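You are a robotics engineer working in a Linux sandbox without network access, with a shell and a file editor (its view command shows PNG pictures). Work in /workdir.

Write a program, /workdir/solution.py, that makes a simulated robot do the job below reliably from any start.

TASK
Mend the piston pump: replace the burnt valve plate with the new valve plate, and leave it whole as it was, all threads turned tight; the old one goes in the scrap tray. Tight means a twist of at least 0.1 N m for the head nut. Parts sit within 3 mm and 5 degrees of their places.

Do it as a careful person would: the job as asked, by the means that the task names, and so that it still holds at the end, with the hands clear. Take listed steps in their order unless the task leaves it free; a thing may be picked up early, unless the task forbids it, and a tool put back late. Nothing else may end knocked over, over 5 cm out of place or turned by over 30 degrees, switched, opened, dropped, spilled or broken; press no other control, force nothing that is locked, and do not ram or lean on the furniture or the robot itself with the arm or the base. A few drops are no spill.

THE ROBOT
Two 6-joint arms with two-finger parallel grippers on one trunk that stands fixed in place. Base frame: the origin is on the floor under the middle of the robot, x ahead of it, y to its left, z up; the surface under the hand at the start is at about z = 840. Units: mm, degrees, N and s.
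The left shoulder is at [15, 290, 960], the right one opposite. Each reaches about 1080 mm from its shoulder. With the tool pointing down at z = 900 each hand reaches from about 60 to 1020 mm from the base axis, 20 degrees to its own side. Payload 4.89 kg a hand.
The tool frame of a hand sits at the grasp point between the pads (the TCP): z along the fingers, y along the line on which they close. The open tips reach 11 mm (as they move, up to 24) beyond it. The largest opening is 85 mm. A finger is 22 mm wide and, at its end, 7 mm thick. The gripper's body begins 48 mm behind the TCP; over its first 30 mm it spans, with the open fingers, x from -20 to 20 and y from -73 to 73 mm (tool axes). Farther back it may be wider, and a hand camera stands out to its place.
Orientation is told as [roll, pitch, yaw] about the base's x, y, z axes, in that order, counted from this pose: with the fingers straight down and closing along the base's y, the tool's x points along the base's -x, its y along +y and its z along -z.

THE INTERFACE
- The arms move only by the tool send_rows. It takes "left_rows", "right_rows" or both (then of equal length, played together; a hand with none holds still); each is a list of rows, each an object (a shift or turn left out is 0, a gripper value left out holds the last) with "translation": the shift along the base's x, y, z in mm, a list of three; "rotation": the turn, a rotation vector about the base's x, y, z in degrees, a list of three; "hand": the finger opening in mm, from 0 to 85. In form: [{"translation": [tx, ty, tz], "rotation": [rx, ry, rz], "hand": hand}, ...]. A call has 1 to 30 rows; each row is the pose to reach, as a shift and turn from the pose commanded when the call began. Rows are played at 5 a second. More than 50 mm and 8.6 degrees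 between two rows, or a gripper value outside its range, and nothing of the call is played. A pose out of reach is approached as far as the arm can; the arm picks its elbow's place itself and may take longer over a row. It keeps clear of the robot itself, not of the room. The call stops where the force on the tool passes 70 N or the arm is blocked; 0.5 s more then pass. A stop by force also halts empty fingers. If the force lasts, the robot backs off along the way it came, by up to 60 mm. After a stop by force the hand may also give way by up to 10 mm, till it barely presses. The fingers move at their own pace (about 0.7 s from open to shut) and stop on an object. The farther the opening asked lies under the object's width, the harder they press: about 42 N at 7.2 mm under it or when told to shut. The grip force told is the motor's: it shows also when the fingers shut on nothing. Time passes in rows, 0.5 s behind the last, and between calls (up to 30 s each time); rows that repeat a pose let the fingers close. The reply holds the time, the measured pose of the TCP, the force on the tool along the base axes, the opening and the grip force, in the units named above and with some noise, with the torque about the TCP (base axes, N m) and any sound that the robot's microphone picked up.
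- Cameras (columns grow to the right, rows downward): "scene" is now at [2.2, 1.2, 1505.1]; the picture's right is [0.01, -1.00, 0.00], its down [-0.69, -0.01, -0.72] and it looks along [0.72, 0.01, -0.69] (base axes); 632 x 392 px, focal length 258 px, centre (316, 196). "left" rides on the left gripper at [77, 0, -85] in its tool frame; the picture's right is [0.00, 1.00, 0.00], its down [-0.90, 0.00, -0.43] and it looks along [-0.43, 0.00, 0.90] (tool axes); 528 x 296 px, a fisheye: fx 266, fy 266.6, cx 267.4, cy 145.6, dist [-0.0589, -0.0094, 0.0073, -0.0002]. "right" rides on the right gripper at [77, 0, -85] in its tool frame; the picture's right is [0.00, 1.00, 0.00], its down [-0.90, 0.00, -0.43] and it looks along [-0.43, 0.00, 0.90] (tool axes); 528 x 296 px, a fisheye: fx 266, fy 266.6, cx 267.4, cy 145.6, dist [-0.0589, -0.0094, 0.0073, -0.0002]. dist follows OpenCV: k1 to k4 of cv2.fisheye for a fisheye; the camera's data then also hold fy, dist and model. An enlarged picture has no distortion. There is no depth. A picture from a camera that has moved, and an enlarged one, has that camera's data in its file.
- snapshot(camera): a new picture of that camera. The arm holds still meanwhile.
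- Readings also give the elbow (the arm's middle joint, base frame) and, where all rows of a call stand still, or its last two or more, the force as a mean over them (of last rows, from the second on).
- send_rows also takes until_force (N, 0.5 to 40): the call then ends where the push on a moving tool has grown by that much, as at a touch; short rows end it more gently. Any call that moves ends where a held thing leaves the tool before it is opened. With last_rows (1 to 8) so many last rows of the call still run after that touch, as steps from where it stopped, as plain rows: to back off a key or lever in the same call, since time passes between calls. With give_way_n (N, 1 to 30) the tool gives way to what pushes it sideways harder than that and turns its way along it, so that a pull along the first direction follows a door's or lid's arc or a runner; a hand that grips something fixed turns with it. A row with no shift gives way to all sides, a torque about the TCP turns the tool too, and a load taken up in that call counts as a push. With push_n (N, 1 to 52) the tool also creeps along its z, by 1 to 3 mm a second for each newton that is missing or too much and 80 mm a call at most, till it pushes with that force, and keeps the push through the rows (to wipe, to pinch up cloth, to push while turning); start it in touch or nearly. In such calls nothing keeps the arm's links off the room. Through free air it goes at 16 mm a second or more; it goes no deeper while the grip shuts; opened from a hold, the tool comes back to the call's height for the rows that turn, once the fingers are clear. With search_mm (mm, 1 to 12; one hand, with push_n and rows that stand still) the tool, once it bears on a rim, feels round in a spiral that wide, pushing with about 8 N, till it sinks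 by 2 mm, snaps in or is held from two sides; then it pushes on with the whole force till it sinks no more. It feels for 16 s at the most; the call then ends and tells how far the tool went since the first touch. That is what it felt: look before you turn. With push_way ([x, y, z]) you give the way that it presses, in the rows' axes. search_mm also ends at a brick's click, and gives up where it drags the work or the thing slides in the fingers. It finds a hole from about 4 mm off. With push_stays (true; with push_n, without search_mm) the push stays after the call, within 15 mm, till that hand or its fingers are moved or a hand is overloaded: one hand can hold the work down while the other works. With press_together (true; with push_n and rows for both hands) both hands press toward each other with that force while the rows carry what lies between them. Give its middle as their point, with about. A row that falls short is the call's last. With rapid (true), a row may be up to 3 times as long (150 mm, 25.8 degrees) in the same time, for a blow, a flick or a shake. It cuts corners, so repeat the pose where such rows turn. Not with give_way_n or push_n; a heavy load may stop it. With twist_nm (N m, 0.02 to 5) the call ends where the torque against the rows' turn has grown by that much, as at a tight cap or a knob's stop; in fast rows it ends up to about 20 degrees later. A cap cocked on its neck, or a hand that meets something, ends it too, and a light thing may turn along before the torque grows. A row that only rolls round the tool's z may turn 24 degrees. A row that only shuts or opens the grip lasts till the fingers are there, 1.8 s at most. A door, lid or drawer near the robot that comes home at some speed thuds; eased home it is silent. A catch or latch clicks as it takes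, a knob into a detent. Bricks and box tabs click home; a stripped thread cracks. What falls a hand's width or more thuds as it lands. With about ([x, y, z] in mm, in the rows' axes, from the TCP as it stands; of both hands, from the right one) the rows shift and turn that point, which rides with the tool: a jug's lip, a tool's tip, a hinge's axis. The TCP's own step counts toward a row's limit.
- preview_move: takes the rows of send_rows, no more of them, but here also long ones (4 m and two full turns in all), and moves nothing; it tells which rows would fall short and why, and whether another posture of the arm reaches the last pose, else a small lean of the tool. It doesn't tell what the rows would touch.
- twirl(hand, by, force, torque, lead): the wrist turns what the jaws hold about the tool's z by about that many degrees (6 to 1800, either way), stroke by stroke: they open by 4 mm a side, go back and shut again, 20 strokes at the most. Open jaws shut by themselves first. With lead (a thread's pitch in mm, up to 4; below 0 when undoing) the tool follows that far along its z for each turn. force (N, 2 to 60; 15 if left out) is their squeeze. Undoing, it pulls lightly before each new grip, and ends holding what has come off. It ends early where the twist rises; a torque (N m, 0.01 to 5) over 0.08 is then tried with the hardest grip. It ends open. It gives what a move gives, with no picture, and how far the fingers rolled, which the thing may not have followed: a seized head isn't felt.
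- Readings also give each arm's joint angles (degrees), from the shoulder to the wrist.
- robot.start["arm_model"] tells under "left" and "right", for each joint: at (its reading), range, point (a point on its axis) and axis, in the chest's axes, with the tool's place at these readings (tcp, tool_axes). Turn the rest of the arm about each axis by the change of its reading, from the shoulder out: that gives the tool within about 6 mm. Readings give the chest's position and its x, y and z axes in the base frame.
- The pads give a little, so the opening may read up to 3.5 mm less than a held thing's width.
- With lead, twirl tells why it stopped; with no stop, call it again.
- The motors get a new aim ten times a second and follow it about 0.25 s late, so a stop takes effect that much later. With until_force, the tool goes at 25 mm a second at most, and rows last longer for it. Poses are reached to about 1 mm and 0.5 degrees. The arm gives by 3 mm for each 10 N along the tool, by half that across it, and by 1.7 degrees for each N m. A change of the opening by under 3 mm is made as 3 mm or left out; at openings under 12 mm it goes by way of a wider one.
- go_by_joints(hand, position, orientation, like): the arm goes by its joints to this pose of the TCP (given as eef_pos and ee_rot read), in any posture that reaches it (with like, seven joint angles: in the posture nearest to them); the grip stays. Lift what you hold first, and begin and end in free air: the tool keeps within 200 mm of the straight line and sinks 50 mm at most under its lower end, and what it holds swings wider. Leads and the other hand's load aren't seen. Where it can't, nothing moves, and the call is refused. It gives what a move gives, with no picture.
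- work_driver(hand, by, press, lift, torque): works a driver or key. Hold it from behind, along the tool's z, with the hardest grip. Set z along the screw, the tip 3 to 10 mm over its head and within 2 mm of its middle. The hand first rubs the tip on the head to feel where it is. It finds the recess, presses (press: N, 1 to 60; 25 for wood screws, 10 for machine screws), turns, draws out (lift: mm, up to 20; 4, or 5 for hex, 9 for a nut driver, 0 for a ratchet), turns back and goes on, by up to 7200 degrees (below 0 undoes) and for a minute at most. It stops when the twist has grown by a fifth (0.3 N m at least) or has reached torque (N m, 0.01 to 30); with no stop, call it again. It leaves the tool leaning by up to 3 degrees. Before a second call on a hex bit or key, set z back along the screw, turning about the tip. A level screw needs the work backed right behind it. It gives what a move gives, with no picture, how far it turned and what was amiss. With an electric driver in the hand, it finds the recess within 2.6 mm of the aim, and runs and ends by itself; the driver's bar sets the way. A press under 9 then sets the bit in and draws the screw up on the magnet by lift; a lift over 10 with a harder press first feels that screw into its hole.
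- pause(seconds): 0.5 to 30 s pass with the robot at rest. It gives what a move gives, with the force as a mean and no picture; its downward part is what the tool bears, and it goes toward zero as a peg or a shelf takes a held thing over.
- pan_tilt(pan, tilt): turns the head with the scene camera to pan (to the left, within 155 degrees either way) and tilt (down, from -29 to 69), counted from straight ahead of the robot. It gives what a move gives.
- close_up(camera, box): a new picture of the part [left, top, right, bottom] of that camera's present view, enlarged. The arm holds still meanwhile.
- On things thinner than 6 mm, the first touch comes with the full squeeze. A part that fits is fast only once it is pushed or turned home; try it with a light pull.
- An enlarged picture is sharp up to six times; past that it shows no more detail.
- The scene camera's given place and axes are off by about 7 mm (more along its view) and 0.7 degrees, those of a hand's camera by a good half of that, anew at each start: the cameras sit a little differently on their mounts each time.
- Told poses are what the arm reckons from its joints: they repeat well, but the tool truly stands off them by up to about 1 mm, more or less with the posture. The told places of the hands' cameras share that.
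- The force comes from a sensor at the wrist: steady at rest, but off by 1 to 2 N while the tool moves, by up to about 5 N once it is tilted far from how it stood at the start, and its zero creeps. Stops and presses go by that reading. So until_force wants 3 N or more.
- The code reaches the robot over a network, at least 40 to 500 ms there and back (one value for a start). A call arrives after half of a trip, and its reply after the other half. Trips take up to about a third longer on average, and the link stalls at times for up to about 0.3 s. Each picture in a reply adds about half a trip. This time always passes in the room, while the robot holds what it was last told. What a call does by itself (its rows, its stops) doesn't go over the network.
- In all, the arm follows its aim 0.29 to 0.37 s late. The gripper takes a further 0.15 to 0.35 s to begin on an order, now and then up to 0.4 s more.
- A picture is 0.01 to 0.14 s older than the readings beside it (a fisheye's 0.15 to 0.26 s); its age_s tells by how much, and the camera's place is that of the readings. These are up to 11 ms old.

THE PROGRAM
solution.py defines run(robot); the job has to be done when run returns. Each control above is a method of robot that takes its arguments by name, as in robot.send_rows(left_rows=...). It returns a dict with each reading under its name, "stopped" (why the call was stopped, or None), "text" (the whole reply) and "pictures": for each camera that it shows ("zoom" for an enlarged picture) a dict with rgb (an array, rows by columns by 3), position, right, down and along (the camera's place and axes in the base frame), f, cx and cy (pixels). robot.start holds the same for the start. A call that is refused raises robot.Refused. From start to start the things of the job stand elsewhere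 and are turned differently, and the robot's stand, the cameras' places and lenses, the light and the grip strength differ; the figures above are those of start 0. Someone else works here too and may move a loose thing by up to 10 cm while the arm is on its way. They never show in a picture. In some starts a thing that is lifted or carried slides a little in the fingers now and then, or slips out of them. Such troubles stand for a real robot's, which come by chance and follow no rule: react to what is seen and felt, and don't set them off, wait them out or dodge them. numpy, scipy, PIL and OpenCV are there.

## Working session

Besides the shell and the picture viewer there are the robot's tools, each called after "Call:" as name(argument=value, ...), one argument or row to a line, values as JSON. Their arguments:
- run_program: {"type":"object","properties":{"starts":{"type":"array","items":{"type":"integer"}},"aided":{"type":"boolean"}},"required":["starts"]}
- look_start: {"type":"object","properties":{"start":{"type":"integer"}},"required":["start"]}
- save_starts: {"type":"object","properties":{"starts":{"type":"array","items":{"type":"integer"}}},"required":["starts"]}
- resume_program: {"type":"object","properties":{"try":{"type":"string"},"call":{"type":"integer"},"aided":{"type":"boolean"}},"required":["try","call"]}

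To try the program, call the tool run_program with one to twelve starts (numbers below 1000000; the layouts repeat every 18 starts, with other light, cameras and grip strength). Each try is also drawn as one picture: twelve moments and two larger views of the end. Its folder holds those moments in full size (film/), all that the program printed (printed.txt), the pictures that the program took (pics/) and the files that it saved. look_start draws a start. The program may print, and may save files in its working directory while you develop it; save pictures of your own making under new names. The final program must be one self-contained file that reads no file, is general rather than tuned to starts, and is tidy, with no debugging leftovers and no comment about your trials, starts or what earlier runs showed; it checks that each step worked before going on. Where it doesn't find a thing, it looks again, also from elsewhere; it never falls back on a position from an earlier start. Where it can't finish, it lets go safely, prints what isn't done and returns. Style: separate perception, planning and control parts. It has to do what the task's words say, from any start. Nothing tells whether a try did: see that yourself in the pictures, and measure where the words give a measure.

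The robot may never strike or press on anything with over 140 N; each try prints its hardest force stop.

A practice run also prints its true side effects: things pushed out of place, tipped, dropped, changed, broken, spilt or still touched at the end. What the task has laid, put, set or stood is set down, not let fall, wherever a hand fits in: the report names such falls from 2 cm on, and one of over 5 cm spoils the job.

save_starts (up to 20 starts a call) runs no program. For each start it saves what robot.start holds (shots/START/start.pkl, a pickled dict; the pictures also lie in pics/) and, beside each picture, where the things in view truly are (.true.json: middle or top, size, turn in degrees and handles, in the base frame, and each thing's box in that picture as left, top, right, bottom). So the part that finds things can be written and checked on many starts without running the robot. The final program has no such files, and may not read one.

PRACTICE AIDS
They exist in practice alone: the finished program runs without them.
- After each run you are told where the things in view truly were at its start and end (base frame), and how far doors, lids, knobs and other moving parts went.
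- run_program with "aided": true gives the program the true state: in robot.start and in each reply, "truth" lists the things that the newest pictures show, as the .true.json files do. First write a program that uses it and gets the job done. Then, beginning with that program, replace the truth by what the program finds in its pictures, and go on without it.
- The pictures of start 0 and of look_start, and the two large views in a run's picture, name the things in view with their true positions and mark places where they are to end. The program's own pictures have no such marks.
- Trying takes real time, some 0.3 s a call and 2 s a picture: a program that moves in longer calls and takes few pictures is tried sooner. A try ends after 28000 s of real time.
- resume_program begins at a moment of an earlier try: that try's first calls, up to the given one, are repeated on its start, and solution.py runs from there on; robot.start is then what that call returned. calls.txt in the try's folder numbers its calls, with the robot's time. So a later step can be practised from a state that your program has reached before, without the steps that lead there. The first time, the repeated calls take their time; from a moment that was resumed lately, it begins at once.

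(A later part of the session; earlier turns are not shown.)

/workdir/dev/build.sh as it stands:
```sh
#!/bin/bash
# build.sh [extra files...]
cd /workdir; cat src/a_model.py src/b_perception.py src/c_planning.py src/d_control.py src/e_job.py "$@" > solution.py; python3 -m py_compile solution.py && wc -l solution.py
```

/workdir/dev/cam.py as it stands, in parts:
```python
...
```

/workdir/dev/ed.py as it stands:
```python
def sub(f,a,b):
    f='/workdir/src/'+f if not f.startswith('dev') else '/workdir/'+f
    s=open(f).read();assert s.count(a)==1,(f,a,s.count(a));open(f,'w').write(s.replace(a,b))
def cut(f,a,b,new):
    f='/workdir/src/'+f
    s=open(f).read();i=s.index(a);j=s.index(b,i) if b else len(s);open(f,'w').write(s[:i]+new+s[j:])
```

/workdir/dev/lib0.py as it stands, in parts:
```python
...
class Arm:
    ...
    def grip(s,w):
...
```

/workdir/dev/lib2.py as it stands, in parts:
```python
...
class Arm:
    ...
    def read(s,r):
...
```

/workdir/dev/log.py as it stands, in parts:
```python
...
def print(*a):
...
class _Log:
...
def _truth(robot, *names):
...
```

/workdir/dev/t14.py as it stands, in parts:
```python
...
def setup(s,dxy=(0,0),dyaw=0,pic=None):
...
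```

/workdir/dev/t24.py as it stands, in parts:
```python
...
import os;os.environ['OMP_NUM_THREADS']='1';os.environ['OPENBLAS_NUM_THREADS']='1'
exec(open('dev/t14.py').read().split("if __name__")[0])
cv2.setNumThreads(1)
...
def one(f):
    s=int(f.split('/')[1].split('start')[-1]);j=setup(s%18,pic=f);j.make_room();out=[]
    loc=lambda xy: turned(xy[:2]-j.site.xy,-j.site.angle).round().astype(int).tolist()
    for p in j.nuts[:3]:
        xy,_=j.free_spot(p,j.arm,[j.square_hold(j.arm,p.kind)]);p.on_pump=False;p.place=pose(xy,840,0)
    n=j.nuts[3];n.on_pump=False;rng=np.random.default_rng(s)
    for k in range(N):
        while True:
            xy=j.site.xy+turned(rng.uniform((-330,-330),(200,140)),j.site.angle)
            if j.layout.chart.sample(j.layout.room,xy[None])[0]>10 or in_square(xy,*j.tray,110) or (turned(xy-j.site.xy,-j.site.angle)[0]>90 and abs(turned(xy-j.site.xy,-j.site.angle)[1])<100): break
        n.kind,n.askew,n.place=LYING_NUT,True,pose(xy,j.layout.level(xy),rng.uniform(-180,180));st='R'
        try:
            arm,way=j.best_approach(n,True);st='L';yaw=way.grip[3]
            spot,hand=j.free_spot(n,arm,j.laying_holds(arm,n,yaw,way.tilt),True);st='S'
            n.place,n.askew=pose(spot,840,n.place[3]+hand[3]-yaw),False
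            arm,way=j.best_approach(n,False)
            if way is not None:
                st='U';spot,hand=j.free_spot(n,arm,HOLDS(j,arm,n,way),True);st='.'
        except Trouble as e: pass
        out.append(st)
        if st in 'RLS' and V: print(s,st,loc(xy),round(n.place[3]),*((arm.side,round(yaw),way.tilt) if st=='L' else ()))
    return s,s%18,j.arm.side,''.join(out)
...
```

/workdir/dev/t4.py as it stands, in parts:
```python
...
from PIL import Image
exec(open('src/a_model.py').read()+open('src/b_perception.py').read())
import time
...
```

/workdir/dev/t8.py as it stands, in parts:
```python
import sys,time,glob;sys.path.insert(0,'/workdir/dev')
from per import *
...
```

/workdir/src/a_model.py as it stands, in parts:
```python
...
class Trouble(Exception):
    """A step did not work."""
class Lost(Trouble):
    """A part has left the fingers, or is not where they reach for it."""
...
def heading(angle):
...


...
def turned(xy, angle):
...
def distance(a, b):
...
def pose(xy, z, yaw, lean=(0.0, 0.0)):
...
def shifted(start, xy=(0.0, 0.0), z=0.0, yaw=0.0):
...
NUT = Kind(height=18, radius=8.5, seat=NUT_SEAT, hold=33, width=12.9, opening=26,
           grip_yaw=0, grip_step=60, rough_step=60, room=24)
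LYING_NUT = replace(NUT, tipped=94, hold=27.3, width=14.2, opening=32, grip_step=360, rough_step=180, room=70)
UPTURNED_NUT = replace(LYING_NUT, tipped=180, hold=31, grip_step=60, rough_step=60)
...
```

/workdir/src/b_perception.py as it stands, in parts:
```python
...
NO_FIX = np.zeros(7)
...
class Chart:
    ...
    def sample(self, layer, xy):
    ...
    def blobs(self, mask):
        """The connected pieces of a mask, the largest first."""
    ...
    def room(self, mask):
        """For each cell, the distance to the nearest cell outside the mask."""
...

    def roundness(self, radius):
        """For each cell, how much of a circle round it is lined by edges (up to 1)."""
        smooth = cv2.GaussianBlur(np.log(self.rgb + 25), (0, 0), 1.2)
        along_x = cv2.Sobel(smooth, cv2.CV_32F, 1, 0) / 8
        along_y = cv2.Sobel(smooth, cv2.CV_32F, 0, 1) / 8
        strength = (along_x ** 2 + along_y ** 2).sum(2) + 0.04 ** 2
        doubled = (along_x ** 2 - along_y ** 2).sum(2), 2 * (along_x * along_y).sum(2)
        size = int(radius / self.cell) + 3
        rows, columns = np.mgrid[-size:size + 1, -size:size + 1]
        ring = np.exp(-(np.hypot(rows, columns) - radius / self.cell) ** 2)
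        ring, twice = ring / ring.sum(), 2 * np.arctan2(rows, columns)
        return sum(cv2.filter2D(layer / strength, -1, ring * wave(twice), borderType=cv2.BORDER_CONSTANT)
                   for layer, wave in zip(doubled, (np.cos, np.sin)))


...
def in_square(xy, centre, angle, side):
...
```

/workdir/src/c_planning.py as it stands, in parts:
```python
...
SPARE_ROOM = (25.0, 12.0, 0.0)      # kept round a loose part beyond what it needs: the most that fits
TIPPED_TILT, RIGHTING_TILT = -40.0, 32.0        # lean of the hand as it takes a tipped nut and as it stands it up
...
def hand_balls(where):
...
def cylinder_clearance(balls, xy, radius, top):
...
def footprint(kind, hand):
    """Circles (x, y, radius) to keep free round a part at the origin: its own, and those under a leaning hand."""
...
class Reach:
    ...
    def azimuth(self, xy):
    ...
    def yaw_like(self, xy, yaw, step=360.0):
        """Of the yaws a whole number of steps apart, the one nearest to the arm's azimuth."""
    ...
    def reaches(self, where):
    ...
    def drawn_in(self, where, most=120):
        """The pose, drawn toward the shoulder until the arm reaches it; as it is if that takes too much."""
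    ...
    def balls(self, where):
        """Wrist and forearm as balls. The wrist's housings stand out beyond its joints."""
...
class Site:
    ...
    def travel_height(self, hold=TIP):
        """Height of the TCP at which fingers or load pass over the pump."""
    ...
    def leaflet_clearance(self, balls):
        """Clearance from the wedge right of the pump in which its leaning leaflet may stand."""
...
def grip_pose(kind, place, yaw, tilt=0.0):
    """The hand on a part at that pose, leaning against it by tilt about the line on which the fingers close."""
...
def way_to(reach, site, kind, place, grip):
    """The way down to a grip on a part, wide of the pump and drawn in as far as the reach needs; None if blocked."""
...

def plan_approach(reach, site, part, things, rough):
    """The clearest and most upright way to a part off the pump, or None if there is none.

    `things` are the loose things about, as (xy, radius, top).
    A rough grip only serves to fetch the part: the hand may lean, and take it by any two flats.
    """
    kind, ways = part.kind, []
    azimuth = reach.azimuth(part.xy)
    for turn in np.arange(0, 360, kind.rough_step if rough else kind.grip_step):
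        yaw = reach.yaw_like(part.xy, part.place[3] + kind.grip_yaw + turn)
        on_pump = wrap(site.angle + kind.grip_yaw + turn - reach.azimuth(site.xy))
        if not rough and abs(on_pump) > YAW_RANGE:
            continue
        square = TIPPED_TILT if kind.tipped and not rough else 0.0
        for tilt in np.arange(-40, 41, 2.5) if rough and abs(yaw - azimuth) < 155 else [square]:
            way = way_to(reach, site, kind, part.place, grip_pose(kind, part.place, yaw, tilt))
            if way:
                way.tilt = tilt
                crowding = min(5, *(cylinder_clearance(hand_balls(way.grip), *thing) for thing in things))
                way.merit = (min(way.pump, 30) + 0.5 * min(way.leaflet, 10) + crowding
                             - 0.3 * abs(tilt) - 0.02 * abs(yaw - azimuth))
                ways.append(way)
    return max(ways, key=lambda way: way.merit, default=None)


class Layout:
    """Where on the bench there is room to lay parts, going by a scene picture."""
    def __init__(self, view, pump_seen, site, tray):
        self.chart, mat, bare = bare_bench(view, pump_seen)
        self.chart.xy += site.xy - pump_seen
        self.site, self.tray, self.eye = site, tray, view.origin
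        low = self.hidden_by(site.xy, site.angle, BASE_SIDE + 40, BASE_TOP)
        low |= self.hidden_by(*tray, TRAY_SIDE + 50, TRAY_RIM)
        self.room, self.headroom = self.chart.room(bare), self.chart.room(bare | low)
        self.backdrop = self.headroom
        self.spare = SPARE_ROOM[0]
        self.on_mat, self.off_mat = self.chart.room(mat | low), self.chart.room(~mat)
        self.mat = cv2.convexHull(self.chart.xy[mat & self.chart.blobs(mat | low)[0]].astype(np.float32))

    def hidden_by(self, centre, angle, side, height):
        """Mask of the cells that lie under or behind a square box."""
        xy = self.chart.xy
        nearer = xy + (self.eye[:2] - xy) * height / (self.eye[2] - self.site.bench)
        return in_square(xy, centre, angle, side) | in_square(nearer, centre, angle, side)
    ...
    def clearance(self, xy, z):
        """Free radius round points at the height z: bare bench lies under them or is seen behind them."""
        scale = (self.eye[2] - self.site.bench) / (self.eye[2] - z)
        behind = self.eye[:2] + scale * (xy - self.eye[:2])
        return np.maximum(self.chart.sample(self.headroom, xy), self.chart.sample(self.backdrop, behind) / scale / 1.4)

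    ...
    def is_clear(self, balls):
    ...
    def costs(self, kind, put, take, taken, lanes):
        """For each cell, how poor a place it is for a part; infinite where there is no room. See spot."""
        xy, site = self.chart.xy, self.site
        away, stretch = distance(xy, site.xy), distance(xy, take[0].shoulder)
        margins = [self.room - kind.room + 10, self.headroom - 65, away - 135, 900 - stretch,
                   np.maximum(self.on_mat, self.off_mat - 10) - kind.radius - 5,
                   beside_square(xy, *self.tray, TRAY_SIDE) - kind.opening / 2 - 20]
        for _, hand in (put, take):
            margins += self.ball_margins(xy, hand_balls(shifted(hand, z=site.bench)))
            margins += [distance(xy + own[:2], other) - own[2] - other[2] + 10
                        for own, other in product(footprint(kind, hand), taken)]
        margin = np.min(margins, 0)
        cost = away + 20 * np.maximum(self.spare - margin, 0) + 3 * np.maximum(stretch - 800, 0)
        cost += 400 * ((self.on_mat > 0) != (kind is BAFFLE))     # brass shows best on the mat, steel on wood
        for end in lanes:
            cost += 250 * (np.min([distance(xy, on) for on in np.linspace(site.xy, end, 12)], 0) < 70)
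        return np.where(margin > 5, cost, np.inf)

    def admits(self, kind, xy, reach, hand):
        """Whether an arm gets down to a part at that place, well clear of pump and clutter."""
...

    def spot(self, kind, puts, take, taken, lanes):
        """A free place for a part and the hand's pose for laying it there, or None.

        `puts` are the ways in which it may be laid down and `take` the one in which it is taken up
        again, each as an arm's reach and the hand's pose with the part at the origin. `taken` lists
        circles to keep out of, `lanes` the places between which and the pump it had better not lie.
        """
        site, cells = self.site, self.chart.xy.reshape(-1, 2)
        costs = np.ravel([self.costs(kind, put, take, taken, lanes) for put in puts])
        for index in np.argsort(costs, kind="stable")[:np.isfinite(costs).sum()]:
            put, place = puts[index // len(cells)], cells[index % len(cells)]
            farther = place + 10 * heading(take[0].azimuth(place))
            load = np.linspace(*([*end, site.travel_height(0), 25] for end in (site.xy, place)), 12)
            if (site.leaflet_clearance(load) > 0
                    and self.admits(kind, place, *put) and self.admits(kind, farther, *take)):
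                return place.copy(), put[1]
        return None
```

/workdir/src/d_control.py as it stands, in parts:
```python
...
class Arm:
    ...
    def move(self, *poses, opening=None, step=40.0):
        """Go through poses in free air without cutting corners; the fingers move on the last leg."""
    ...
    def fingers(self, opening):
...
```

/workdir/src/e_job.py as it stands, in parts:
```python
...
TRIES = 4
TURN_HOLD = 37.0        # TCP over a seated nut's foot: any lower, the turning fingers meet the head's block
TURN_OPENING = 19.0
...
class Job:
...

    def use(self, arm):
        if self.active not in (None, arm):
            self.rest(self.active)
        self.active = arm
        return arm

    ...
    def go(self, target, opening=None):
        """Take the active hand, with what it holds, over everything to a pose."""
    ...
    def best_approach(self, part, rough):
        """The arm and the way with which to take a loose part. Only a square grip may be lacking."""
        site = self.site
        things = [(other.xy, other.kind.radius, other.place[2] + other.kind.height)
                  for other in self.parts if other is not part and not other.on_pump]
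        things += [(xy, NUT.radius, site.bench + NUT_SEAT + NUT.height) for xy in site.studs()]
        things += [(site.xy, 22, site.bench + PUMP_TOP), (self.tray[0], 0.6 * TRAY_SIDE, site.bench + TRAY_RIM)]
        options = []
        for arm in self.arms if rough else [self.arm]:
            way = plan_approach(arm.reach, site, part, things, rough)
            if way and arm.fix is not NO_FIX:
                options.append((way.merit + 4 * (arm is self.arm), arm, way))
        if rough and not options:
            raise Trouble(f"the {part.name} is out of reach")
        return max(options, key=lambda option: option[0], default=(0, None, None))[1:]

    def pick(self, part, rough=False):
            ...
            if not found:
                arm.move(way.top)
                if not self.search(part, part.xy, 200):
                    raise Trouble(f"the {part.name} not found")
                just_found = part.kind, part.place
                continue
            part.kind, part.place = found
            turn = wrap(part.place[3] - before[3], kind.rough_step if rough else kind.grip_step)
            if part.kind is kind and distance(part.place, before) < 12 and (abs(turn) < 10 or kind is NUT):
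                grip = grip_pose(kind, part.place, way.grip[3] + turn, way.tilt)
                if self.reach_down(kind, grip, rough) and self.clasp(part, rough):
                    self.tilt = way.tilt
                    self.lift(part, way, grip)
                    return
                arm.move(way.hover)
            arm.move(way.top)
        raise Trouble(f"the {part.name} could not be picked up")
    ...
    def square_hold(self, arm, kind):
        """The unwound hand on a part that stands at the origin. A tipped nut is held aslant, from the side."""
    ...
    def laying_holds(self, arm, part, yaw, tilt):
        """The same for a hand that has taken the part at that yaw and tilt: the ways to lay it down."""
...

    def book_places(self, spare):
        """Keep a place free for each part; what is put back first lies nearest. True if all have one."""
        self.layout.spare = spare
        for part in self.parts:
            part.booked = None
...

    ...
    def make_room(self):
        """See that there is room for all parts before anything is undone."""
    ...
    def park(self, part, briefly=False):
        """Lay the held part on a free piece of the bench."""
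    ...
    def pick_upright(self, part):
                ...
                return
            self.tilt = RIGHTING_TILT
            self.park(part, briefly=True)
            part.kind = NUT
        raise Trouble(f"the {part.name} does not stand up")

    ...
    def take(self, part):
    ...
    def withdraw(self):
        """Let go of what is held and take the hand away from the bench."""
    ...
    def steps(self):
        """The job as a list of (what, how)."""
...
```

```bash
cd /workdir && cat dev/harness.py; echo ------; cut -c1-300 dev/cfg.py; echo ------; cat dev/log.py dev/full.py; grep -n "square_hold\|laying_holds\|free_spot\|\.spot(" src/*.py
```

```text
import pickle
_G=globals();_KEEP=('Job','Arm','Reach','Site','Layout','Chart','Part','View','PLATE','HEAD','BAFFLE','NUT','LYING_NUT','UPTURNED_NUT','NO_FIX')
def _enc(o,memo):
    for n in _KEEP:
        if o is _G[n]: return ('@',n)
    if type(o).__name__ in _KEEP:
        if id(o) in memo: return ('#',id(o))
        memo[id(o)]=1
        return ('$',id(o),type(o).__name__,{k:_enc(v,memo) for k,v in vars(o).items()})
    return [_enc(v,memo) for v in o] if isinstance(o,list) else o
def _dec(o,memo):
    if isinstance(o,tuple) and isinstance(o[0],str):
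        if o[0]=='@': return _G[o[1]]
        if o[0]=='#': return memo[o[1]]
        x=memo[o[1]]=object.__new__(_G[o[2]]);x.__dict__.update({k:_dec(v,memo) for k,v in o[3].items()});return x
    return [_dec(v,memo) for v in o] if isinstance(o,list) else o
_W=[];DROPS={};FROM=None;UNTIL=99
def _load(robot,path):
    job=_dec(pickle.load(open(path,'rb')),{});job.robot=robot
    for a in job.arms: a.robot=robot;a._read(robot.start);a.aim=a.at.copy()
    return job
def _save(job,name):
    r=job.robot;job.robot=None
    for a in job.arms: a.robot=None
    pickle.dump(_enc(job,{}),open(name,'wb'))
    job.robot=r
    for a in job.arms: a.robot=r
def run(robot):
    robot=_Log(robot)
    if FROM:
        job=_load(robot,FROM[0]+'/state_%d.pkl'%FROM[1])
    else: job=Job(robot)
    todo=[]
    if not hasattr(Arm,'_send0'): Arm._send0=Arm._send
    def send(self,rows,guards):
        if job.held and todo:
            k=job.held.kind
            for i,(w,o) in enumerate(rows):
                _W[:]=[w]
                if todo[0](distance(w,job.site.xy),w[2]-job.site.bench-k.hold,job.held):
                    todo.pop(0);print('DROP at',np.round(w))
                    rest=(rows[i+1:i+3]+[rows[-1]]*2)[:2]
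                    Arm._send0(self,rows[:i]+[(w,min(85,self.width+25))]+[(x,None) for x,_ in rest],{})
                    job.held=None;self.robot.pause(seconds=0.5)
                    raise Lost('dev drop')
        return Arm._send0(self,rows,guards)
    Arm._send=send
    try:
        for i,(what,how) in enumerate(job.steps()):
            if FROM and i<FROM[1]: continue
            if i>UNTIL: break
            job.robot=None
            for a in job.arms: a.robot=None
            if i in (4,8,9,11,12,13,14,15,16,17): pickle.dump(_enc(job,{}),open('state_%d.pkl'%i,'wb'))
            job.robot=robot
            for a in job.arms: a.robot=robot
            print('==',i,what,'after call',robot.n);todo[:]=DROPS.get(i,[])
            how()
            if 'find' not in what: _truth(robot,what.split()[-1][:4].replace('head','pad'))
        print('DONE')
    except (Trouble,robot.Refused) as e: print('STOPPED',e)
    todo[:]=[]
    job.withdraw()
------
UNTIL=17
DROPS={8:[lambda d,h,p:d>90],
 9:[lambda d,h,p:h>200],
 11:[lambda d,h,p:d>90],
 13:[lambda d,h,p:d<15 and h>195],
 14:[lambda d,h,p:d<30 and h>195],
 16:[lambda d,h,p:distance(_W[0],p.home)<2 and h<198],
}
FROM=('/workdir/runs/027_start3',8)
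------
# ---- dev logging ----
import time as _time, builtins as _b
def print(*a):
    with open('log.txt', 'a') as f: _b.print(*a, file=f)
    if str(a[0]).startswith(('Look', 'Try', 'Stopped', 'The pump', 'While')): _b.print(str(a[0])[:160])
class _Log:
    def __init__(s, r): s._r = r; s.start = r.start; s.Refused = r.Refused; s.n = 0; s.truth = r.start.get('truth'); s.t0 = _time.time()
    def __getattr__(s, name):
        f = getattr(s._r, name)
        def call(**kw):
            import sys
            fr = sys._getframe(1); who = []
            while fr:
                if fr.f_code.co_name not in ('_send', 'send', 'play', '<genexpr>', 'glide', 'run', '_run', '<module>', '_run_code', '_run_module_as_main'): who.append(fr.f_code.co_name)
                fr = fr.f_back
            r = f(**kw); s.n += 1
            if r.get('truth'): s.truth = r['truth']
            w = '<'.join(who[:3])
            if name == 'send_rows':
                k = 'left' if 'left_rows' in kw else 'right'
                st = (r['stopped'] or '')
                st = 'TWIST' if 'torque grew' in st else 'TOUCH' if 'changed by as much' in st else st[:200]
                ex = {a: b for a, b in r.items() if not a.startswith(('left', 'right', 'chest', 'head', 'pictures', 'stopped')) and a not in ('t', 'text', 'truth')}
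                print(s.n, r['t'], k[0], w, len(kw[k + '_rows']), r[k + '_eef_pos'], r[k + '_ee_rot'], 'F', r[k + '_ft_force'], 'Tz', r[k + '_torque'][2], 'w', r[k + '_width'], round(r[k + '_grip_force']), st, ex or '', 'real', round(_time.time() - s.t0))
            else:
                print(s.n, name, w, kw, 'real', round(_time.time() - s.t0))
            return r
        return call
def _truth(robot, *names):
    for t in robot.truth or []:
        if any(n in t['name'] for n in names): print('      T', [v for k, v in t.items() if k not in ('box', 'size')])
def _spy(name):
    f = globals()[name]
    def g(*a, **k):
        t = _time.time(); r = f(*a, **k)
        def sh(v):
            if isinstance(v, (tuple, list)): return [sh(x) for x in v]
            return np.round(v, 2).tolist() if isinstance(v, (np.ndarray, float)) else 'K%d' % v.tipped if isinstance(v, Kind) else v
        print('   ', name, [sh(x) for x in a[1:] if isinstance(x, (np.ndarray, float, int))], '->', sh(r), '%.1fs' % (_time.time() - t)); return r
    globals()[name] = g
for _n in ('find_pump', 'find_tray', 'measure_disc', 'measure_fallen', 'calibrate', 'measure_nut', 'find_nuts'): _spy(_n)
_run=run
def run(robot):
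    robot=_Log(robot)
    st=Job.steps
    def steps(self):
        def w(what,how):
            def f():
                print('==',what);how()
                if 'find' not in what: _truth(robot,'valve','oil','pad','nut','tray')
            return f
        return [(a,w(a,b)) for a,b in st(self)]
    Job.steps=steps
    try: _run(robot)
    finally: Job.steps=st
src/e_job.py:339:    def square_hold(self, arm, kind):
src/e_job.py:344:    def laying_holds(self, arm, part, yaw, tilt):
src/e_job.py:346:        square = self.square_hold(arm, part.kind)
src/e_job.py:353:    def free_spot(self, part, arm, hands, briefly=False):
src/e_job.py:362:        take = self.arm.reach, self.square_hold(self.arm, part.kind)
src/e_job.py:363:        spot = self.layout.spot(part.kind, [(arm.reach, hand) for hand in hands], take, taken, lanes)
src/e_job.py:374:        holds = [(self.new, fetcher, self.laying_holds(fetcher, self.new, way.grip[3], way.tilt))]
src/e_job.py:375:        holds += [(part, self.arm, [self.square_hold(self.arm, part.kind)])
src/e_job.py:379:                spot, hand = self.free_spot(part, arm, hands)
src/e_job.py:407:            spot, hand = self.free_spot(part, arm, self.laying_holds(arm, part, yaw, self.tilt), briefly)
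src/e_job.py:432:            hand = self.laying_holds(arm, part, arm.aim[3], self.tilt)[0]
```

```bash
cd /workdir && python3 dev/t14.py > dev/t14_before.txt 2>&1; python3 - <<'E'
import sys;sys.path.insert(0,'/workdir/dev')
from ed import *
cut('e_job.py','    def square_hold(self','    def book_places','''    def laying_holds(self, arm, part, yaw=0.0, tilt=0.0):
        """The ways to lay down a part that an arm has taken at that yaw and tilt.

        Each is a pair of poses with the part at the origin: of the hand that lays it, and of the working
        hand as it takes it up again. A tipped nut is then taken aslant, from the side that it lies toward.
        """
        kind, xy = part.kind, self.site.xy
        hold, unwound = partial(grip_pose, kind, np.zeros(6)), self.arm.reach.azimuth(xy)
        if kind.tipped:
            return [(hold(arm.reach.yaw_like(xy, yaw + side - part.place[3]), tilt), hold(side, TIPPED_TILT))
                    for side in unwound + LAYING_TURNS]
        yaws = yaw + LAYING_TURNS if tilt else [arm.reach.azimuth(xy)]
        return [(hold(one, tilt), hold(unwound)) for one in yaws]

    def free_spot(self, part, arm, holds, briefly=False):
        """A free place for a part and the hold for it. One that stays there keeps off the places and ways of others."""
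        taken, lanes = [(*self.tray[0], TRAY_SIDE / 2), *((*xy, 40) for xy in self.blocked)], []
        for other in (other for other in self.parts if other is not part):
            if not other.on_pump:
                taken.append((*other.xy, other.kind.radius + 15 if briefly else other.kind.room))
            if other.booked is not None and not briefly:
                taken += list(other.booked)
                lanes += [other.booked[0, :2]] if other.kind.radius > part.kind.radius else []
        ways = [((arm.reach, put), (self.arm.reach, take)) for put, take in holds]
        spot = self.layout.spot(part.kind, ways, taken, lanes)
        if spot is None:
            raise Trouble(f"no room for the {part.name}")
        return spot

''')
sub('e_job.py','''        holds = [(self.new, fetcher, self.laying_holds(fetcher, self.new, way.grip[3], way.tilt))]
        holds += [(part, self.arm, [self.square_hold(self.arm, part.kind)])
                  for part in (self.head, self.baffle, *self.nuts[::-1])]
        try:
            for part, arm, hands in holds:
                spot, hand = self.free_spot(part, arm, hands)
''','''        grips = [(fetcher, self.new, way.grip[3], way.tilt)]
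        grips += [(self.arm, part) for part in (self.head, self.baffle, *self.nuts[::-1])]
        try:
            for arm, part, *grip in grips:
                spot, hand = self.free_spot(part, arm, self.laying_holds(arm, part, *grip))
''')
sub('e_job.py','''            self.tilt = RIGHTING_TILT
            self.park(part, briefly=True)
            part.kind = NUT
''','''            part.kind, self.tilt = NUT, RIGHTING_TILT
            self.park(part, briefly=True)
''')
sub('e_job.py','hand = self.laying_holds(arm, part, arm.aim[3], self.tilt)[0]','hand, _ = self.laying_holds(arm, part, arm.aim[3], self.tilt)[0]')
sub('e_job.py','''TURN_HOLD = 37.0''','''LAYING_TURNS = np.array([0, -45, 45, -90, 90, -135, 135])       # a leaning hand may turn so far to find room
TURN_HOLD = 37.0''')
sub('e_job.py','''            if part.kind is kind and distance(part.place, before) < 12''','''            part.askew |= bool(part.kind.tipped) and part.kind is not kind
            if part.kind is kind and distance(part.place, before) < 12''')
cut('c_planning.py','    def spot(self','\n\n# =====' if '# =====' in open('/workdir/src/c_planning.py').read().split('def spot')[1] else None,'''    def spot(self, kind, ways, taken, lanes):
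        """A free place for a part and the hand's pose for laying it there, or None.

        Each of the `ways` tells how it is laid down and how it is taken up again, both as an arm's
        reach and the hand's pose with the part at the origin. `taken` lists circles to keep out of,
        `lanes` the places between which and the pump it had better not lie.
        """
        site, cells = self.site, self.chart.xy.reshape(-1, 2)
        costs = np.ravel([self.costs(kind, *way, taken, lanes) for way in ways])
        for index in np.argsort(costs, kind="stable")[:np.isfinite(costs).sum()]:
            (put, take), place = ways[index // len(cells)], cells[index % len(cells)]
            farther = place + 10 * heading(take[0].azimuth(place))
            load = np.linspace(*([*end, site.travel_height(0), 25] for end in (site.xy, place)), 12)
            if (site.leaflet_clearance(load) > 0
                    and self.admits(kind, place, *put) and self.admits(kind, farther, *take)):
                return place.copy(), put[1]
        return None


''')
sub('a_model.py','grip_step=360, rough_step=180, room=70)','grip_step=360, rough_step=90, room=45)')
sub('dev/t14.py','[j.square_hold(j.arm,p.kind)]','j.laying_holds(j.arm,p)')
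sub('dev/t24.py','[j.square_hold(j.arm,p.kind)]','j.laying_holds(j.arm,p)')
sub('dev/t24.py',"st='U';spot","st='U';n.kind=NUT;spot")
E
tail -c 120 src/c_planning.py; head -3 src/d_control.py; time V=1 python3 dev/t24.py 12 runs/054*/pics/00[45]_scene.png runs/047_start36[356789]/pics/00[34]_scene.png; python3 dev/t14.py > dev/t14_after.txt 2>&1; diff <(cut -d'[' -f1,2 dev/t14_before.txt) <(cut -d'[' -f1,2 dev/t14_after.txt)
```

```text
 place, *put) and self.admits(kind, farther, *take)):
                return place.copy(), put[1]
        return None


# ======================================================================================
# Control: moving one arm and using its camera
# ======================================================================================
550 10 left ............
551 11 left ............
552 12 right ............
553 13 left LRLLLL.RLL.L
554 14 left ............
555 15 right ............
556 16 right ............
557 17 left ............
558 0 right .........R..
559 1 left ............
560 2 left ............
562 4 right ....R.......
363 3 right ............
365 5 right ..LL........
366 6 right ............
367 7 right ............
368 8 right ..........R.
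369 9 right ............
562 R [92, 1] -58
365 L [-136, -190] 0 right 0 40.0
365 L [-72, -35] 18 right 18 40.0
6,7c6,7
< 5 l yaw -82 tilt 30 pump 31 -> -172 [-305, -180] over -19 vice 87 leaf -18 pump 60 
< 6 l yaw -71 tilt 22 pump 50 -> -161 [-300, -175] over -17 vice 76 leaf -1 pump 44 
---
> 5 l yaw -82 tilt 30 pump 31 -> 53 [-245, -195] over -7 vice 117 leaf -19 pump 60 
> 6 l yaw -71 tilt 22 pump 50 -> 64 [-265, -195] over -11 vice 115 leaf -8 pump 62 
real	4m20.018s
user	8m6.642s
sys	0m3.363s
```

```bash
cd /workdir && python3 - <<'E'
import sys;sys.path.insert(0,'/workdir/dev')
from ed import *
sub('b_perception.py','''    def roundness(self, radius):''','''    def hull(self, mask):
        """The convex hull of the largest piece of a mask, as a mask."""
        corners = cv2.convexHull(cv2.findNonZero(self.blobs(mask)[0].astype(np.uint8)))
        return cv2.fillConvexPoly(np.zeros(mask.shape, np.uint8), corners, 1) > 0

    def roundness(self, radius):''')
sub('c_planning.py','''        self.backdrop = self.headroom
        self.spare = SPARE_ROOM[0]
''','')
sub('c_planning.py','''astype(np.float32))

    def hidden_by''','''astype(np.float32))
        floor = (self.chart.room(self.chart.hull(bare | low)) < 12) & (self.off_mat < 350)
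        self.backdrop = self.chart.room(bare | low | floor)
        self.spare = SPARE_ROOM[0]

    def hidden_by''')
sub('c_planning.py','bare bench lies under them or is seen behind them.','bare bench lies under them, or bench or floor is seen behind them.')
E
grep -n '.\{121,\}' src/*.py; V=1 python3 dev/t24.py 12 runs/054_start553/pics/00[45]_scene.png runs/053_start1813/pics/005_scene.png; python3 - <<'E'
exec(open('dev/t14.py').read().split("if __name__")[0])
from PIL import Image
ims=[]
for f,s in ((glob.glob('runs/054_start553/pics/00[45]_scene.png')[0],13),('runs/054_start558/pics/005_scene.png',0),('runs/053_start364/pics/005_scene.png',4)):
    j=setup(s,pic=f);L=j.layout;o=L.chart.rgb.copy();o[L.backdrop==0]=o[L.backdrop==0]*.4+(140,0,140)
    ims.append(np.rot90(o.astype(np.uint8))[:,::-1])
Image.fromarray(np.hstack(ims)).resize((257*6,514),Image.NEAREST).save('dev/o2.png')
E
```

```text
src/c_planning.py:201:        """Free radius round points at the height z: bare bench lies under them, or bench or floor is seen behind them."""
553 13 left LRLLLLLRLLLL
1813 13 left ...L...L...L
1813 L [-112, -39] 112 left -68 -37.5
1813 L [199, 25] -108 left -18 0.0
1813 L [106, -90] 6 left -84 40.0
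553 L [-165, 48] -121 left -31 0.0
553 R [98, -71] -116
553 L [-147, -52] -31 left 59 0.0
553 L [-182, 70] -102 left -12 0.0
553 L [-78, -170] -142 left -52 -2.5
553 L [-143, -111] 57 left -33 12.5
553 L [24, 86] 109 left -71 30.0
553 R [16, -122] 5
553 L [-266, -158] 49 left -41 0.0
553 L [173, 109] 68 left -22 0.0
553 L [-241, -182] -173 left 7 0.0
553 L [157, -28] -177 left -87 2.5
```

View /workdir/dev/o2.png

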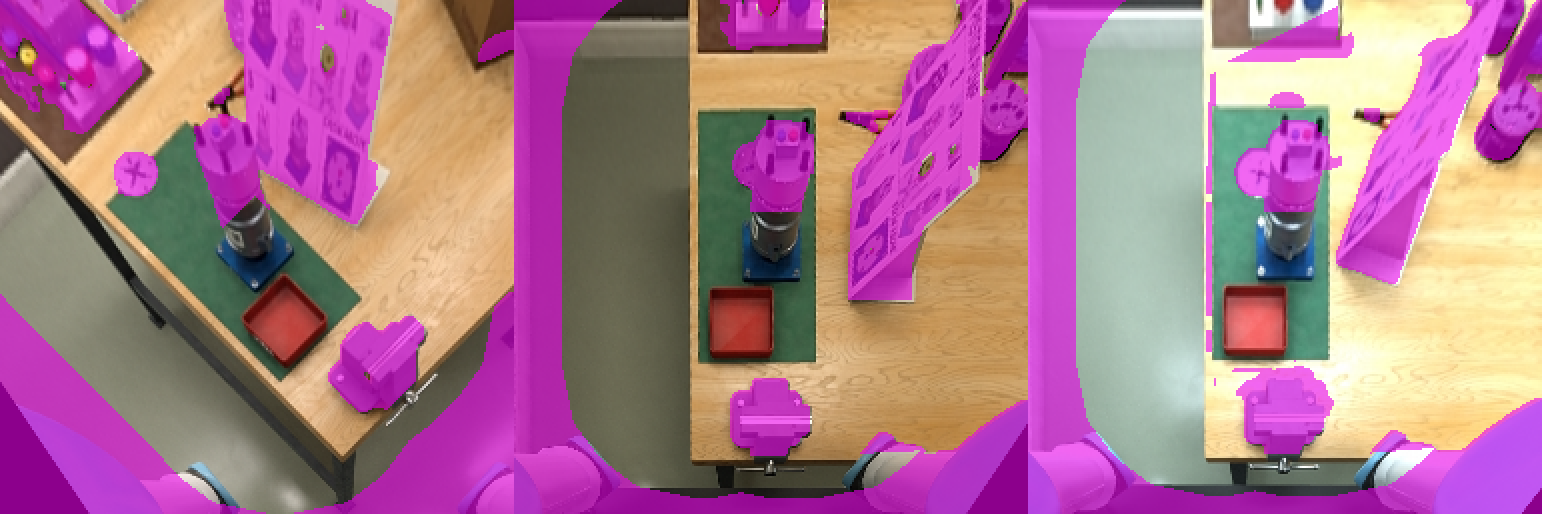

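```bash
cd /workdir && cat > dev/t25.py <<'E'
exec(open('dev/t14.py').read().split("if __name__")[0])
from PIL import Image
from collections import Counter
f=glob.glob('runs/054_start553/pics/00[45]_scene.png')[0]
j=setup(13,pic=f);j.make_room();L=j.layout;site=j.site
for p in j.nuts[:3]:
    xy,_=j.free_spot(p,j.arm,j.laying_holds(j.arm,p));p.on_pump=False;p.place=pose(xy,840,0);print(xy)
n=j.nuts[3];n.kind=LYING_NUT;n.on_pump=False;n.place=pose((600,0),840,0)
taken=[(*j.tray[0],75)]+[(*o.xy,o.kind.radius+15) for o in j.parts if o is not n and not o.on_pump]
ims=[];r=j.arm.reach;kind=LYING_NUT
for put,take in j.laying_holds(j.arm,n,0,0):
    c=L.costs(kind,(r,put),(r,take),taken,[]);c0=L.costs(kind,(r,put),(r,take),taken[:1],[]);o=L.chart.rgb.copy();o[np.isfinite(c0)]=255;C=Counter()
    for a,k in zip(*np.nonzero(np.isfinite(c))):
        place=L.chart.xy[a,k];far=place+10*heading(r.azimuth(place));col=(0,255,0)
        for xy,h in ((place,put),(far,take)):
            way=way_to(r,site,kind,pose(xy,840,0),shifted(h,xy,840))
            if way is None: col=(255,0,0);break
            if way.pump<=25: col=(0,0,255);break
            if not L.is_clear(r.balls(way.grip)): col=(255,0,255);break
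        o[a,k]=col;C[col]+=1
    for p in j.nuts[:3]: o[distance(L.chart.xy,p.xy)<9]=0
    print(round(take[3]),dict(C),footprint(kind,take).round().tolist())
    ims.append(np.rot90(o.astype(np.uint8))[:,::-1][50:220,40:230])
ims.append(ims[0]*0)
Image.fromarray(np.vstack([np.hstack(ims[:4]),np.hstack(ims[4:8])])).resize((190*8,170*4),Image.NEAREST).save('dev/o2.png')
E
python3 dev/t25.py
```

```text
[765. 390.]
[690.  45.]
[840.  75.]
-4 {(255, 0, 0): 218} [[0.0, 0.0, 45.0], [51.0, -52.0, 26.0], [58.0, 44.0, 26.0], [74.0, -6.0, 44.0]]
-49 {(255, 0, 0): 492} [[0.0, 0.0, 45.0], [-1.0, -73.0, 26.0], [72.0, -10.0, 26.0], [48.0, -56.0, 44.0]]
41 {(255, 0, 0): 19, (0, 0, 255): 44} [[0.0, 0.0, 45.0], [73.0, -1.0, 26.0], [10.0, 72.0, 26.0], [56.0, 48.0, 44.0]]
-94 {(255, 0, 0): 550} [[0.0, 0.0, 45.0], [-52.0, -51.0, 26.0], [44.0, -58.0, 26.0], [-6.0, -74.0, 44.0]]
86 {(255, 0, 0): 318, (0, 0, 255): 10} [[0.0, 0.0, 45.0], [52.0, 51.0, 26.0], [-44.0, 58.0, 26.0], [6.0, 74.0, 44.0]]
-139 {(255, 0, 255): 412, (255, 0, 0): 12, (0, 0, 255): 1} [[0.0, 0.0, 45.0], [-73.0, 1.0, 26.0], [-10.0, -72.0, 26.0], [-56.0, -48.0, 44.0]]
131 {(255, 0, 0): 14, (255, 0, 255): 64, (0, 0, 255): 48} [[0.0, 0.0, 45.0], [1.0, 73.0, 26.0], [-72.0, 10.0, 26.0], [-48.0, 56.0, 44.0]]
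```

View /workdir/dev/o2.png

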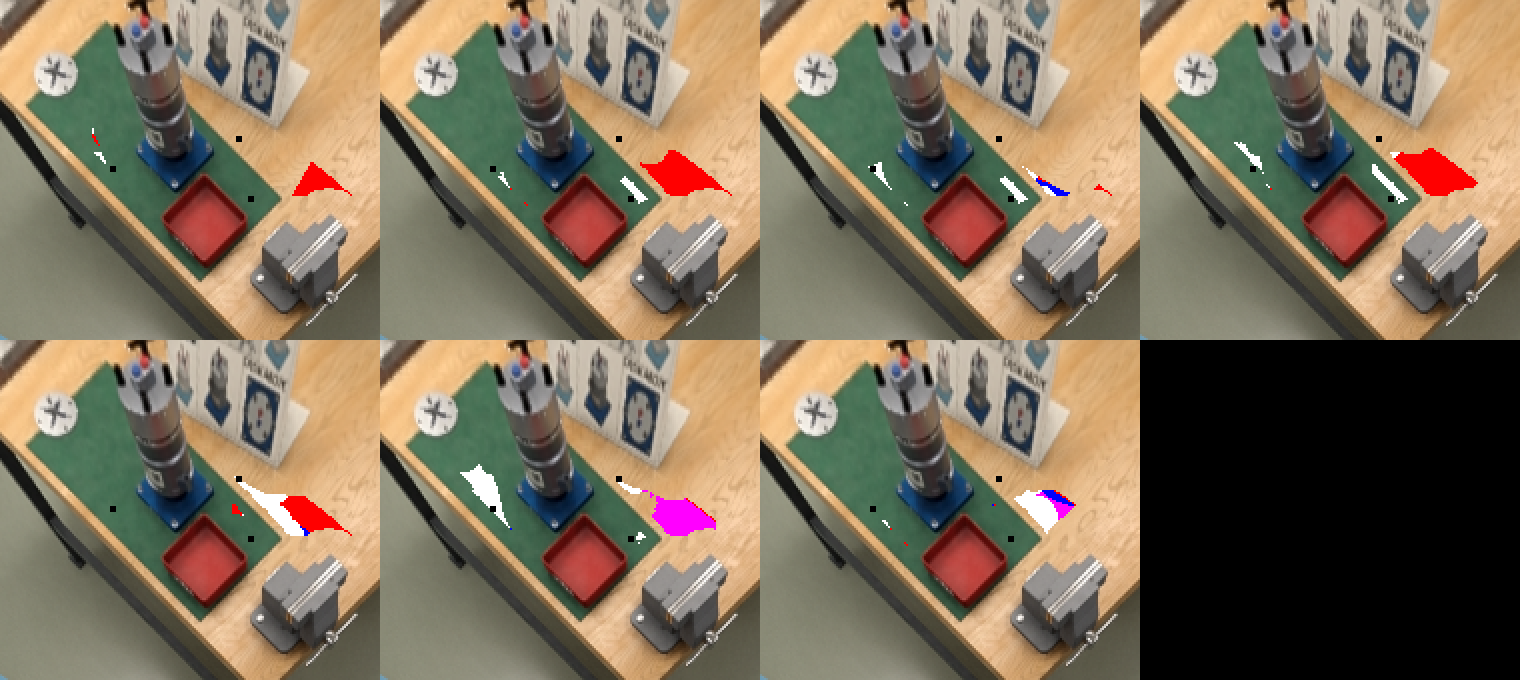

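```bash
cd /workdir && python3 - <<'E'
import sys;sys.path.insert(0,'/workdir/dev')
from ed import *
cut('b_perception.py','    def hull(self','    def roundness','')
sub('c_planning.py','''        floor = (self.chart.room(self.chart.hull(bare | low)) < 12) & (self.off_mat < 350)
        self.backdrop = self.chart.room(bare | low | floor)
        self.spare = SPARE_ROOM[0]
''','''        self.backdrop, self.spare = self.headroom, SPARE_ROOM[0]
''')
sub('c_planning.py','bare bench lies under them, or bench or floor is seen behind them.','bare bench lies under them or is seen behind them.')
cut('e_job.py','    def laying_holds(self','        taken, lanes =','''    def ways_to_lay(self, arm, part, yaw=0.0, tilt=0.0):
        """The ways (see Layout.spot) for a part that an arm has taken at that yaw and tilt.

        A tipped nut is taken up again aslant by either arm, anything else squarely by the working arm.
        """
        def hold(by, roll, lean=0.0):
            return by.reach, grip_pose(part.kind, np.zeros(6), by.reach.yaw_like(xy, roll), lean)

        xy = self.site.xy
        if part.kind.tipped:
            return [(hold(arm, yaw + side - part.place[3], tilt), hold(taker, side, TIPPED_TILT))
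                    for taker in self.ready_arms() for side in taker.reach.azimuth(xy) + LAYING_TURNS]
        sides = yaw + LAYING_TURNS if tilt else [arm.reach.azimuth(xy)]
        return [(hold(arm, side, tilt), hold(self.arm, self.arm.reach.azimuth(xy))) for side in sides]

    def free_spot(self, part, ways, briefly=False):
        """A free place for a part and the hold for it. One that stays there keeps off the places and ways of others."""
''')
sub('e_job.py','''        ways = [((arm.reach, put), (self.arm.reach, take)) for put, take in holds]
''','')
sub('e_job.py','self.free_spot(part, arm, self.laying_holds(arm, part, *grip))','self.free_spot(part, self.ways_to_lay(arm, part, *grip))')
sub('e_job.py','self.free_spot(part, arm, self.laying_holds(arm, part, yaw, self.tilt), briefly)','self.free_spot(part, self.ways_to_lay(arm, part, yaw, self.tilt), briefly)')
sub('e_job.py','hand, _ = self.laying_holds(arm, part, arm.aim[3], self.tilt)[0]','(_, hand), _ = self.ways_to_lay(arm, part, arm.aim[3], self.tilt)[0]')
sub('e_job.py','''    def use(self, arm):''','''    def ready_arms(self):
        """The arms whose cameras are calibrated."""
        return [arm for arm in self.arms if arm.fix is not NO_FIX]

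    def use(self, arm):''')
sub('e_job.py','''        for arm in self.arms if rough else [self.arm]:
            way = plan_approach(arm.reach, site, part, things, rough)
            if way and arm.fix is not NO_FIX:
''','''        for arm in self.ready_arms() if rough or part.kind.tipped else [self.arm]:
            way = plan_approach(arm.reach, self.layout, part, things, rough)
            if way:
''')
sub('c_planning.py','def plan_approach(reach, site, part, things, rough):','def plan_approach(reach, layout, part, things, rough):')
sub('c_planning.py','    kind, ways = part.kind, []\n','    site, kind, ways = layout.site, part.kind, []\n')
sub('c_planning.py','''                crowding = min(5, *(cylinder_clearance(hand_balls(way.grip), *thing) for thing in things))
                way.merit = (min(way.pump, 30) + 0.5 * min(way.leaflet, 10) + crowding
                             - 0.3 * abs(tilt) - 0.02 * abs(yaw - azimuth))
''','''                crowding = min(5, *(cylinder_clearance(hand_balls(way.grip), *thing) for thing in things))
                clear = layout.is_clear([*hand_balls(way.grip), *reach.balls(way.grip)])
                way.merit = (min(way.pump, 30) + 0.5 * min(way.leaflet, 10) + crowding + 15 * clear
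                             - 0.3 * abs(tilt) - 0.02 * abs(yaw - azimuth))
''')
sub('c_planning.py','''        for end in lanes:''','''        cost += 150 * (put[0] is not take[0])
        for end in lanes:''')
import re
for f in ('dev/t14.py','dev/t24.py'):
    s=open(f).read().replace('laying_holds','ways_to_lay')
    s=re.sub(r'free_spot\((\w+(?:\.new)?),(?:j\.arm|f|arm),',r'free_spot(\1,',s);open(f,'w').write(s)
E
time V=1 python3 dev/t24.py 12 runs/054_start55[3249]/pics/00[45]_scene.png runs/053_start1813/pics/005_scene.png runs/047_start365/pics/00[34]_scene.png; python3 dev/t14.py > dev/t14_after.txt 2>&1; diff <(cut -d'[' -f1,2 dev/t14_before.txt) <(cut -d'[' -f1,2 dev/t14_after.txt)
```

```text
552 12 right ............
553 13 left .R.....R....
554 14 left ............
559 1 left ............
1813 13 left ...L.......L
365 5 right ..LL........
553 R [98, -71] -116
553 R [16, -122] 5
365 L [-136, -190] 0 right 0 35.0
365 L [-72, -35] 18 right 18 40.0
1813 L [-112, -39] 112 left -68 -37.5
1813 L [106, -90] 6 left -84 40.0
6,7c6,7
< 5 l yaw -82 tilt 30 pump 31 -> -172 [-305, -180] over -19 vice 87 leaf -18 pump 60 
< 6 l yaw -71 tilt 22 pump 50 -> -161 [-300, -175] over -17 vice 76 leaf -1 pump 44 
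---
> 5 l yaw -82 tilt 30 pump 31 -> 53 [-245, -195] over -7 vice 117 leaf -19 pump 60 
> 6 l yaw -71 tilt 22 pump 50 -> 64 [-265, -195] over -11 vice 115 leaf -8 pump 62 
real	2m2.394s
user	3m57.002s
sys	0m1.277s
```

```bash
cd /workdir && python3 - <<'E'
import sys;sys.path.insert(0,'/workdir/dev')
from ed import *
sub('e_job.py','hold(arm, yaw + side - part.place[3], tilt), hold(taker','hold(arm, yaw + side - part.place[3], tilt / 2), hold(taker')
sub('e_job.py','''        A tipped nut is taken up again aslant by either arm, anything else squarely by the working arm.
''','''        A tipped nut settles by itself, so the hand may lean less; either arm takes it up again, aslant.
        Anything else is taken up squarely by the working arm.
''')
E
cat > dev/tip.py <<'E'
def run(robot):
    """dev: let each nut fall on its side once, then go on as the program would"""
    rng=np.random.default_rng(int(abs(robot.start['left_eef_pos'][0])*10))
    robot=_Log(robot);job=Job(robot);park=job.park;done=[]
    def tip(part,briefly=False):
        if briefly or part in done: return park(part,briefly)
        done.append(part);arm,site=job.active,job.site
        for _ in range(5000):
            xy=site.xy+turned(rng.uniform((-300,-260),(150,60)),site.angle)
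            if not (job.layout.chart.sample(job.layout.room,xy[None])[0]>20 or in_square(xy,*job.tray,80)): continue
            if min(distance(xy,p.xy)-p.kind.radius for p in job.parts)<45: continue
            yaw=arm.reach.azimuth(xy)+rng.choice([-1,1])*rng.uniform(50,130)
            w=grip_pose(NUT,pose(xy,site.travel_height()+30,0),yaw,65)
            B=np.vstack([hand_balls(w),arm.reach.balls(w)])
            if arm.reach.reaches(w) and site.leaflet_clearance(np.array([[*xy,900,20]]))>0 and site.leaflet_clearance(B)>10 and cylinder_clearance(B,site.xy,62,1032)>20 and (B[:,2]-B[:,3]).min()>975: break
        job.go(w);print('DROP',np.round(w));held=job.held;job.held=None
        arm.fingers(40);robot.pause(seconds=0.5)
        arm.move(arm.reach.drawn_in(pose(xy,site.travel_height()+30,yaw)))
        raise Lost('dev drop')
    job.park=tip
    try:
        for what,how in job.steps()[:8]:
            print('==',what);how();_truth(robot,'nut')
        print('The pump test is done')
    except (Trouble,robot.Refused) as e: print('Stopped: %s'%e)
    job.withdraw()
E
dev/build.sh dev/log.py dev/tip.py
```

```text
1665 solution.py
```

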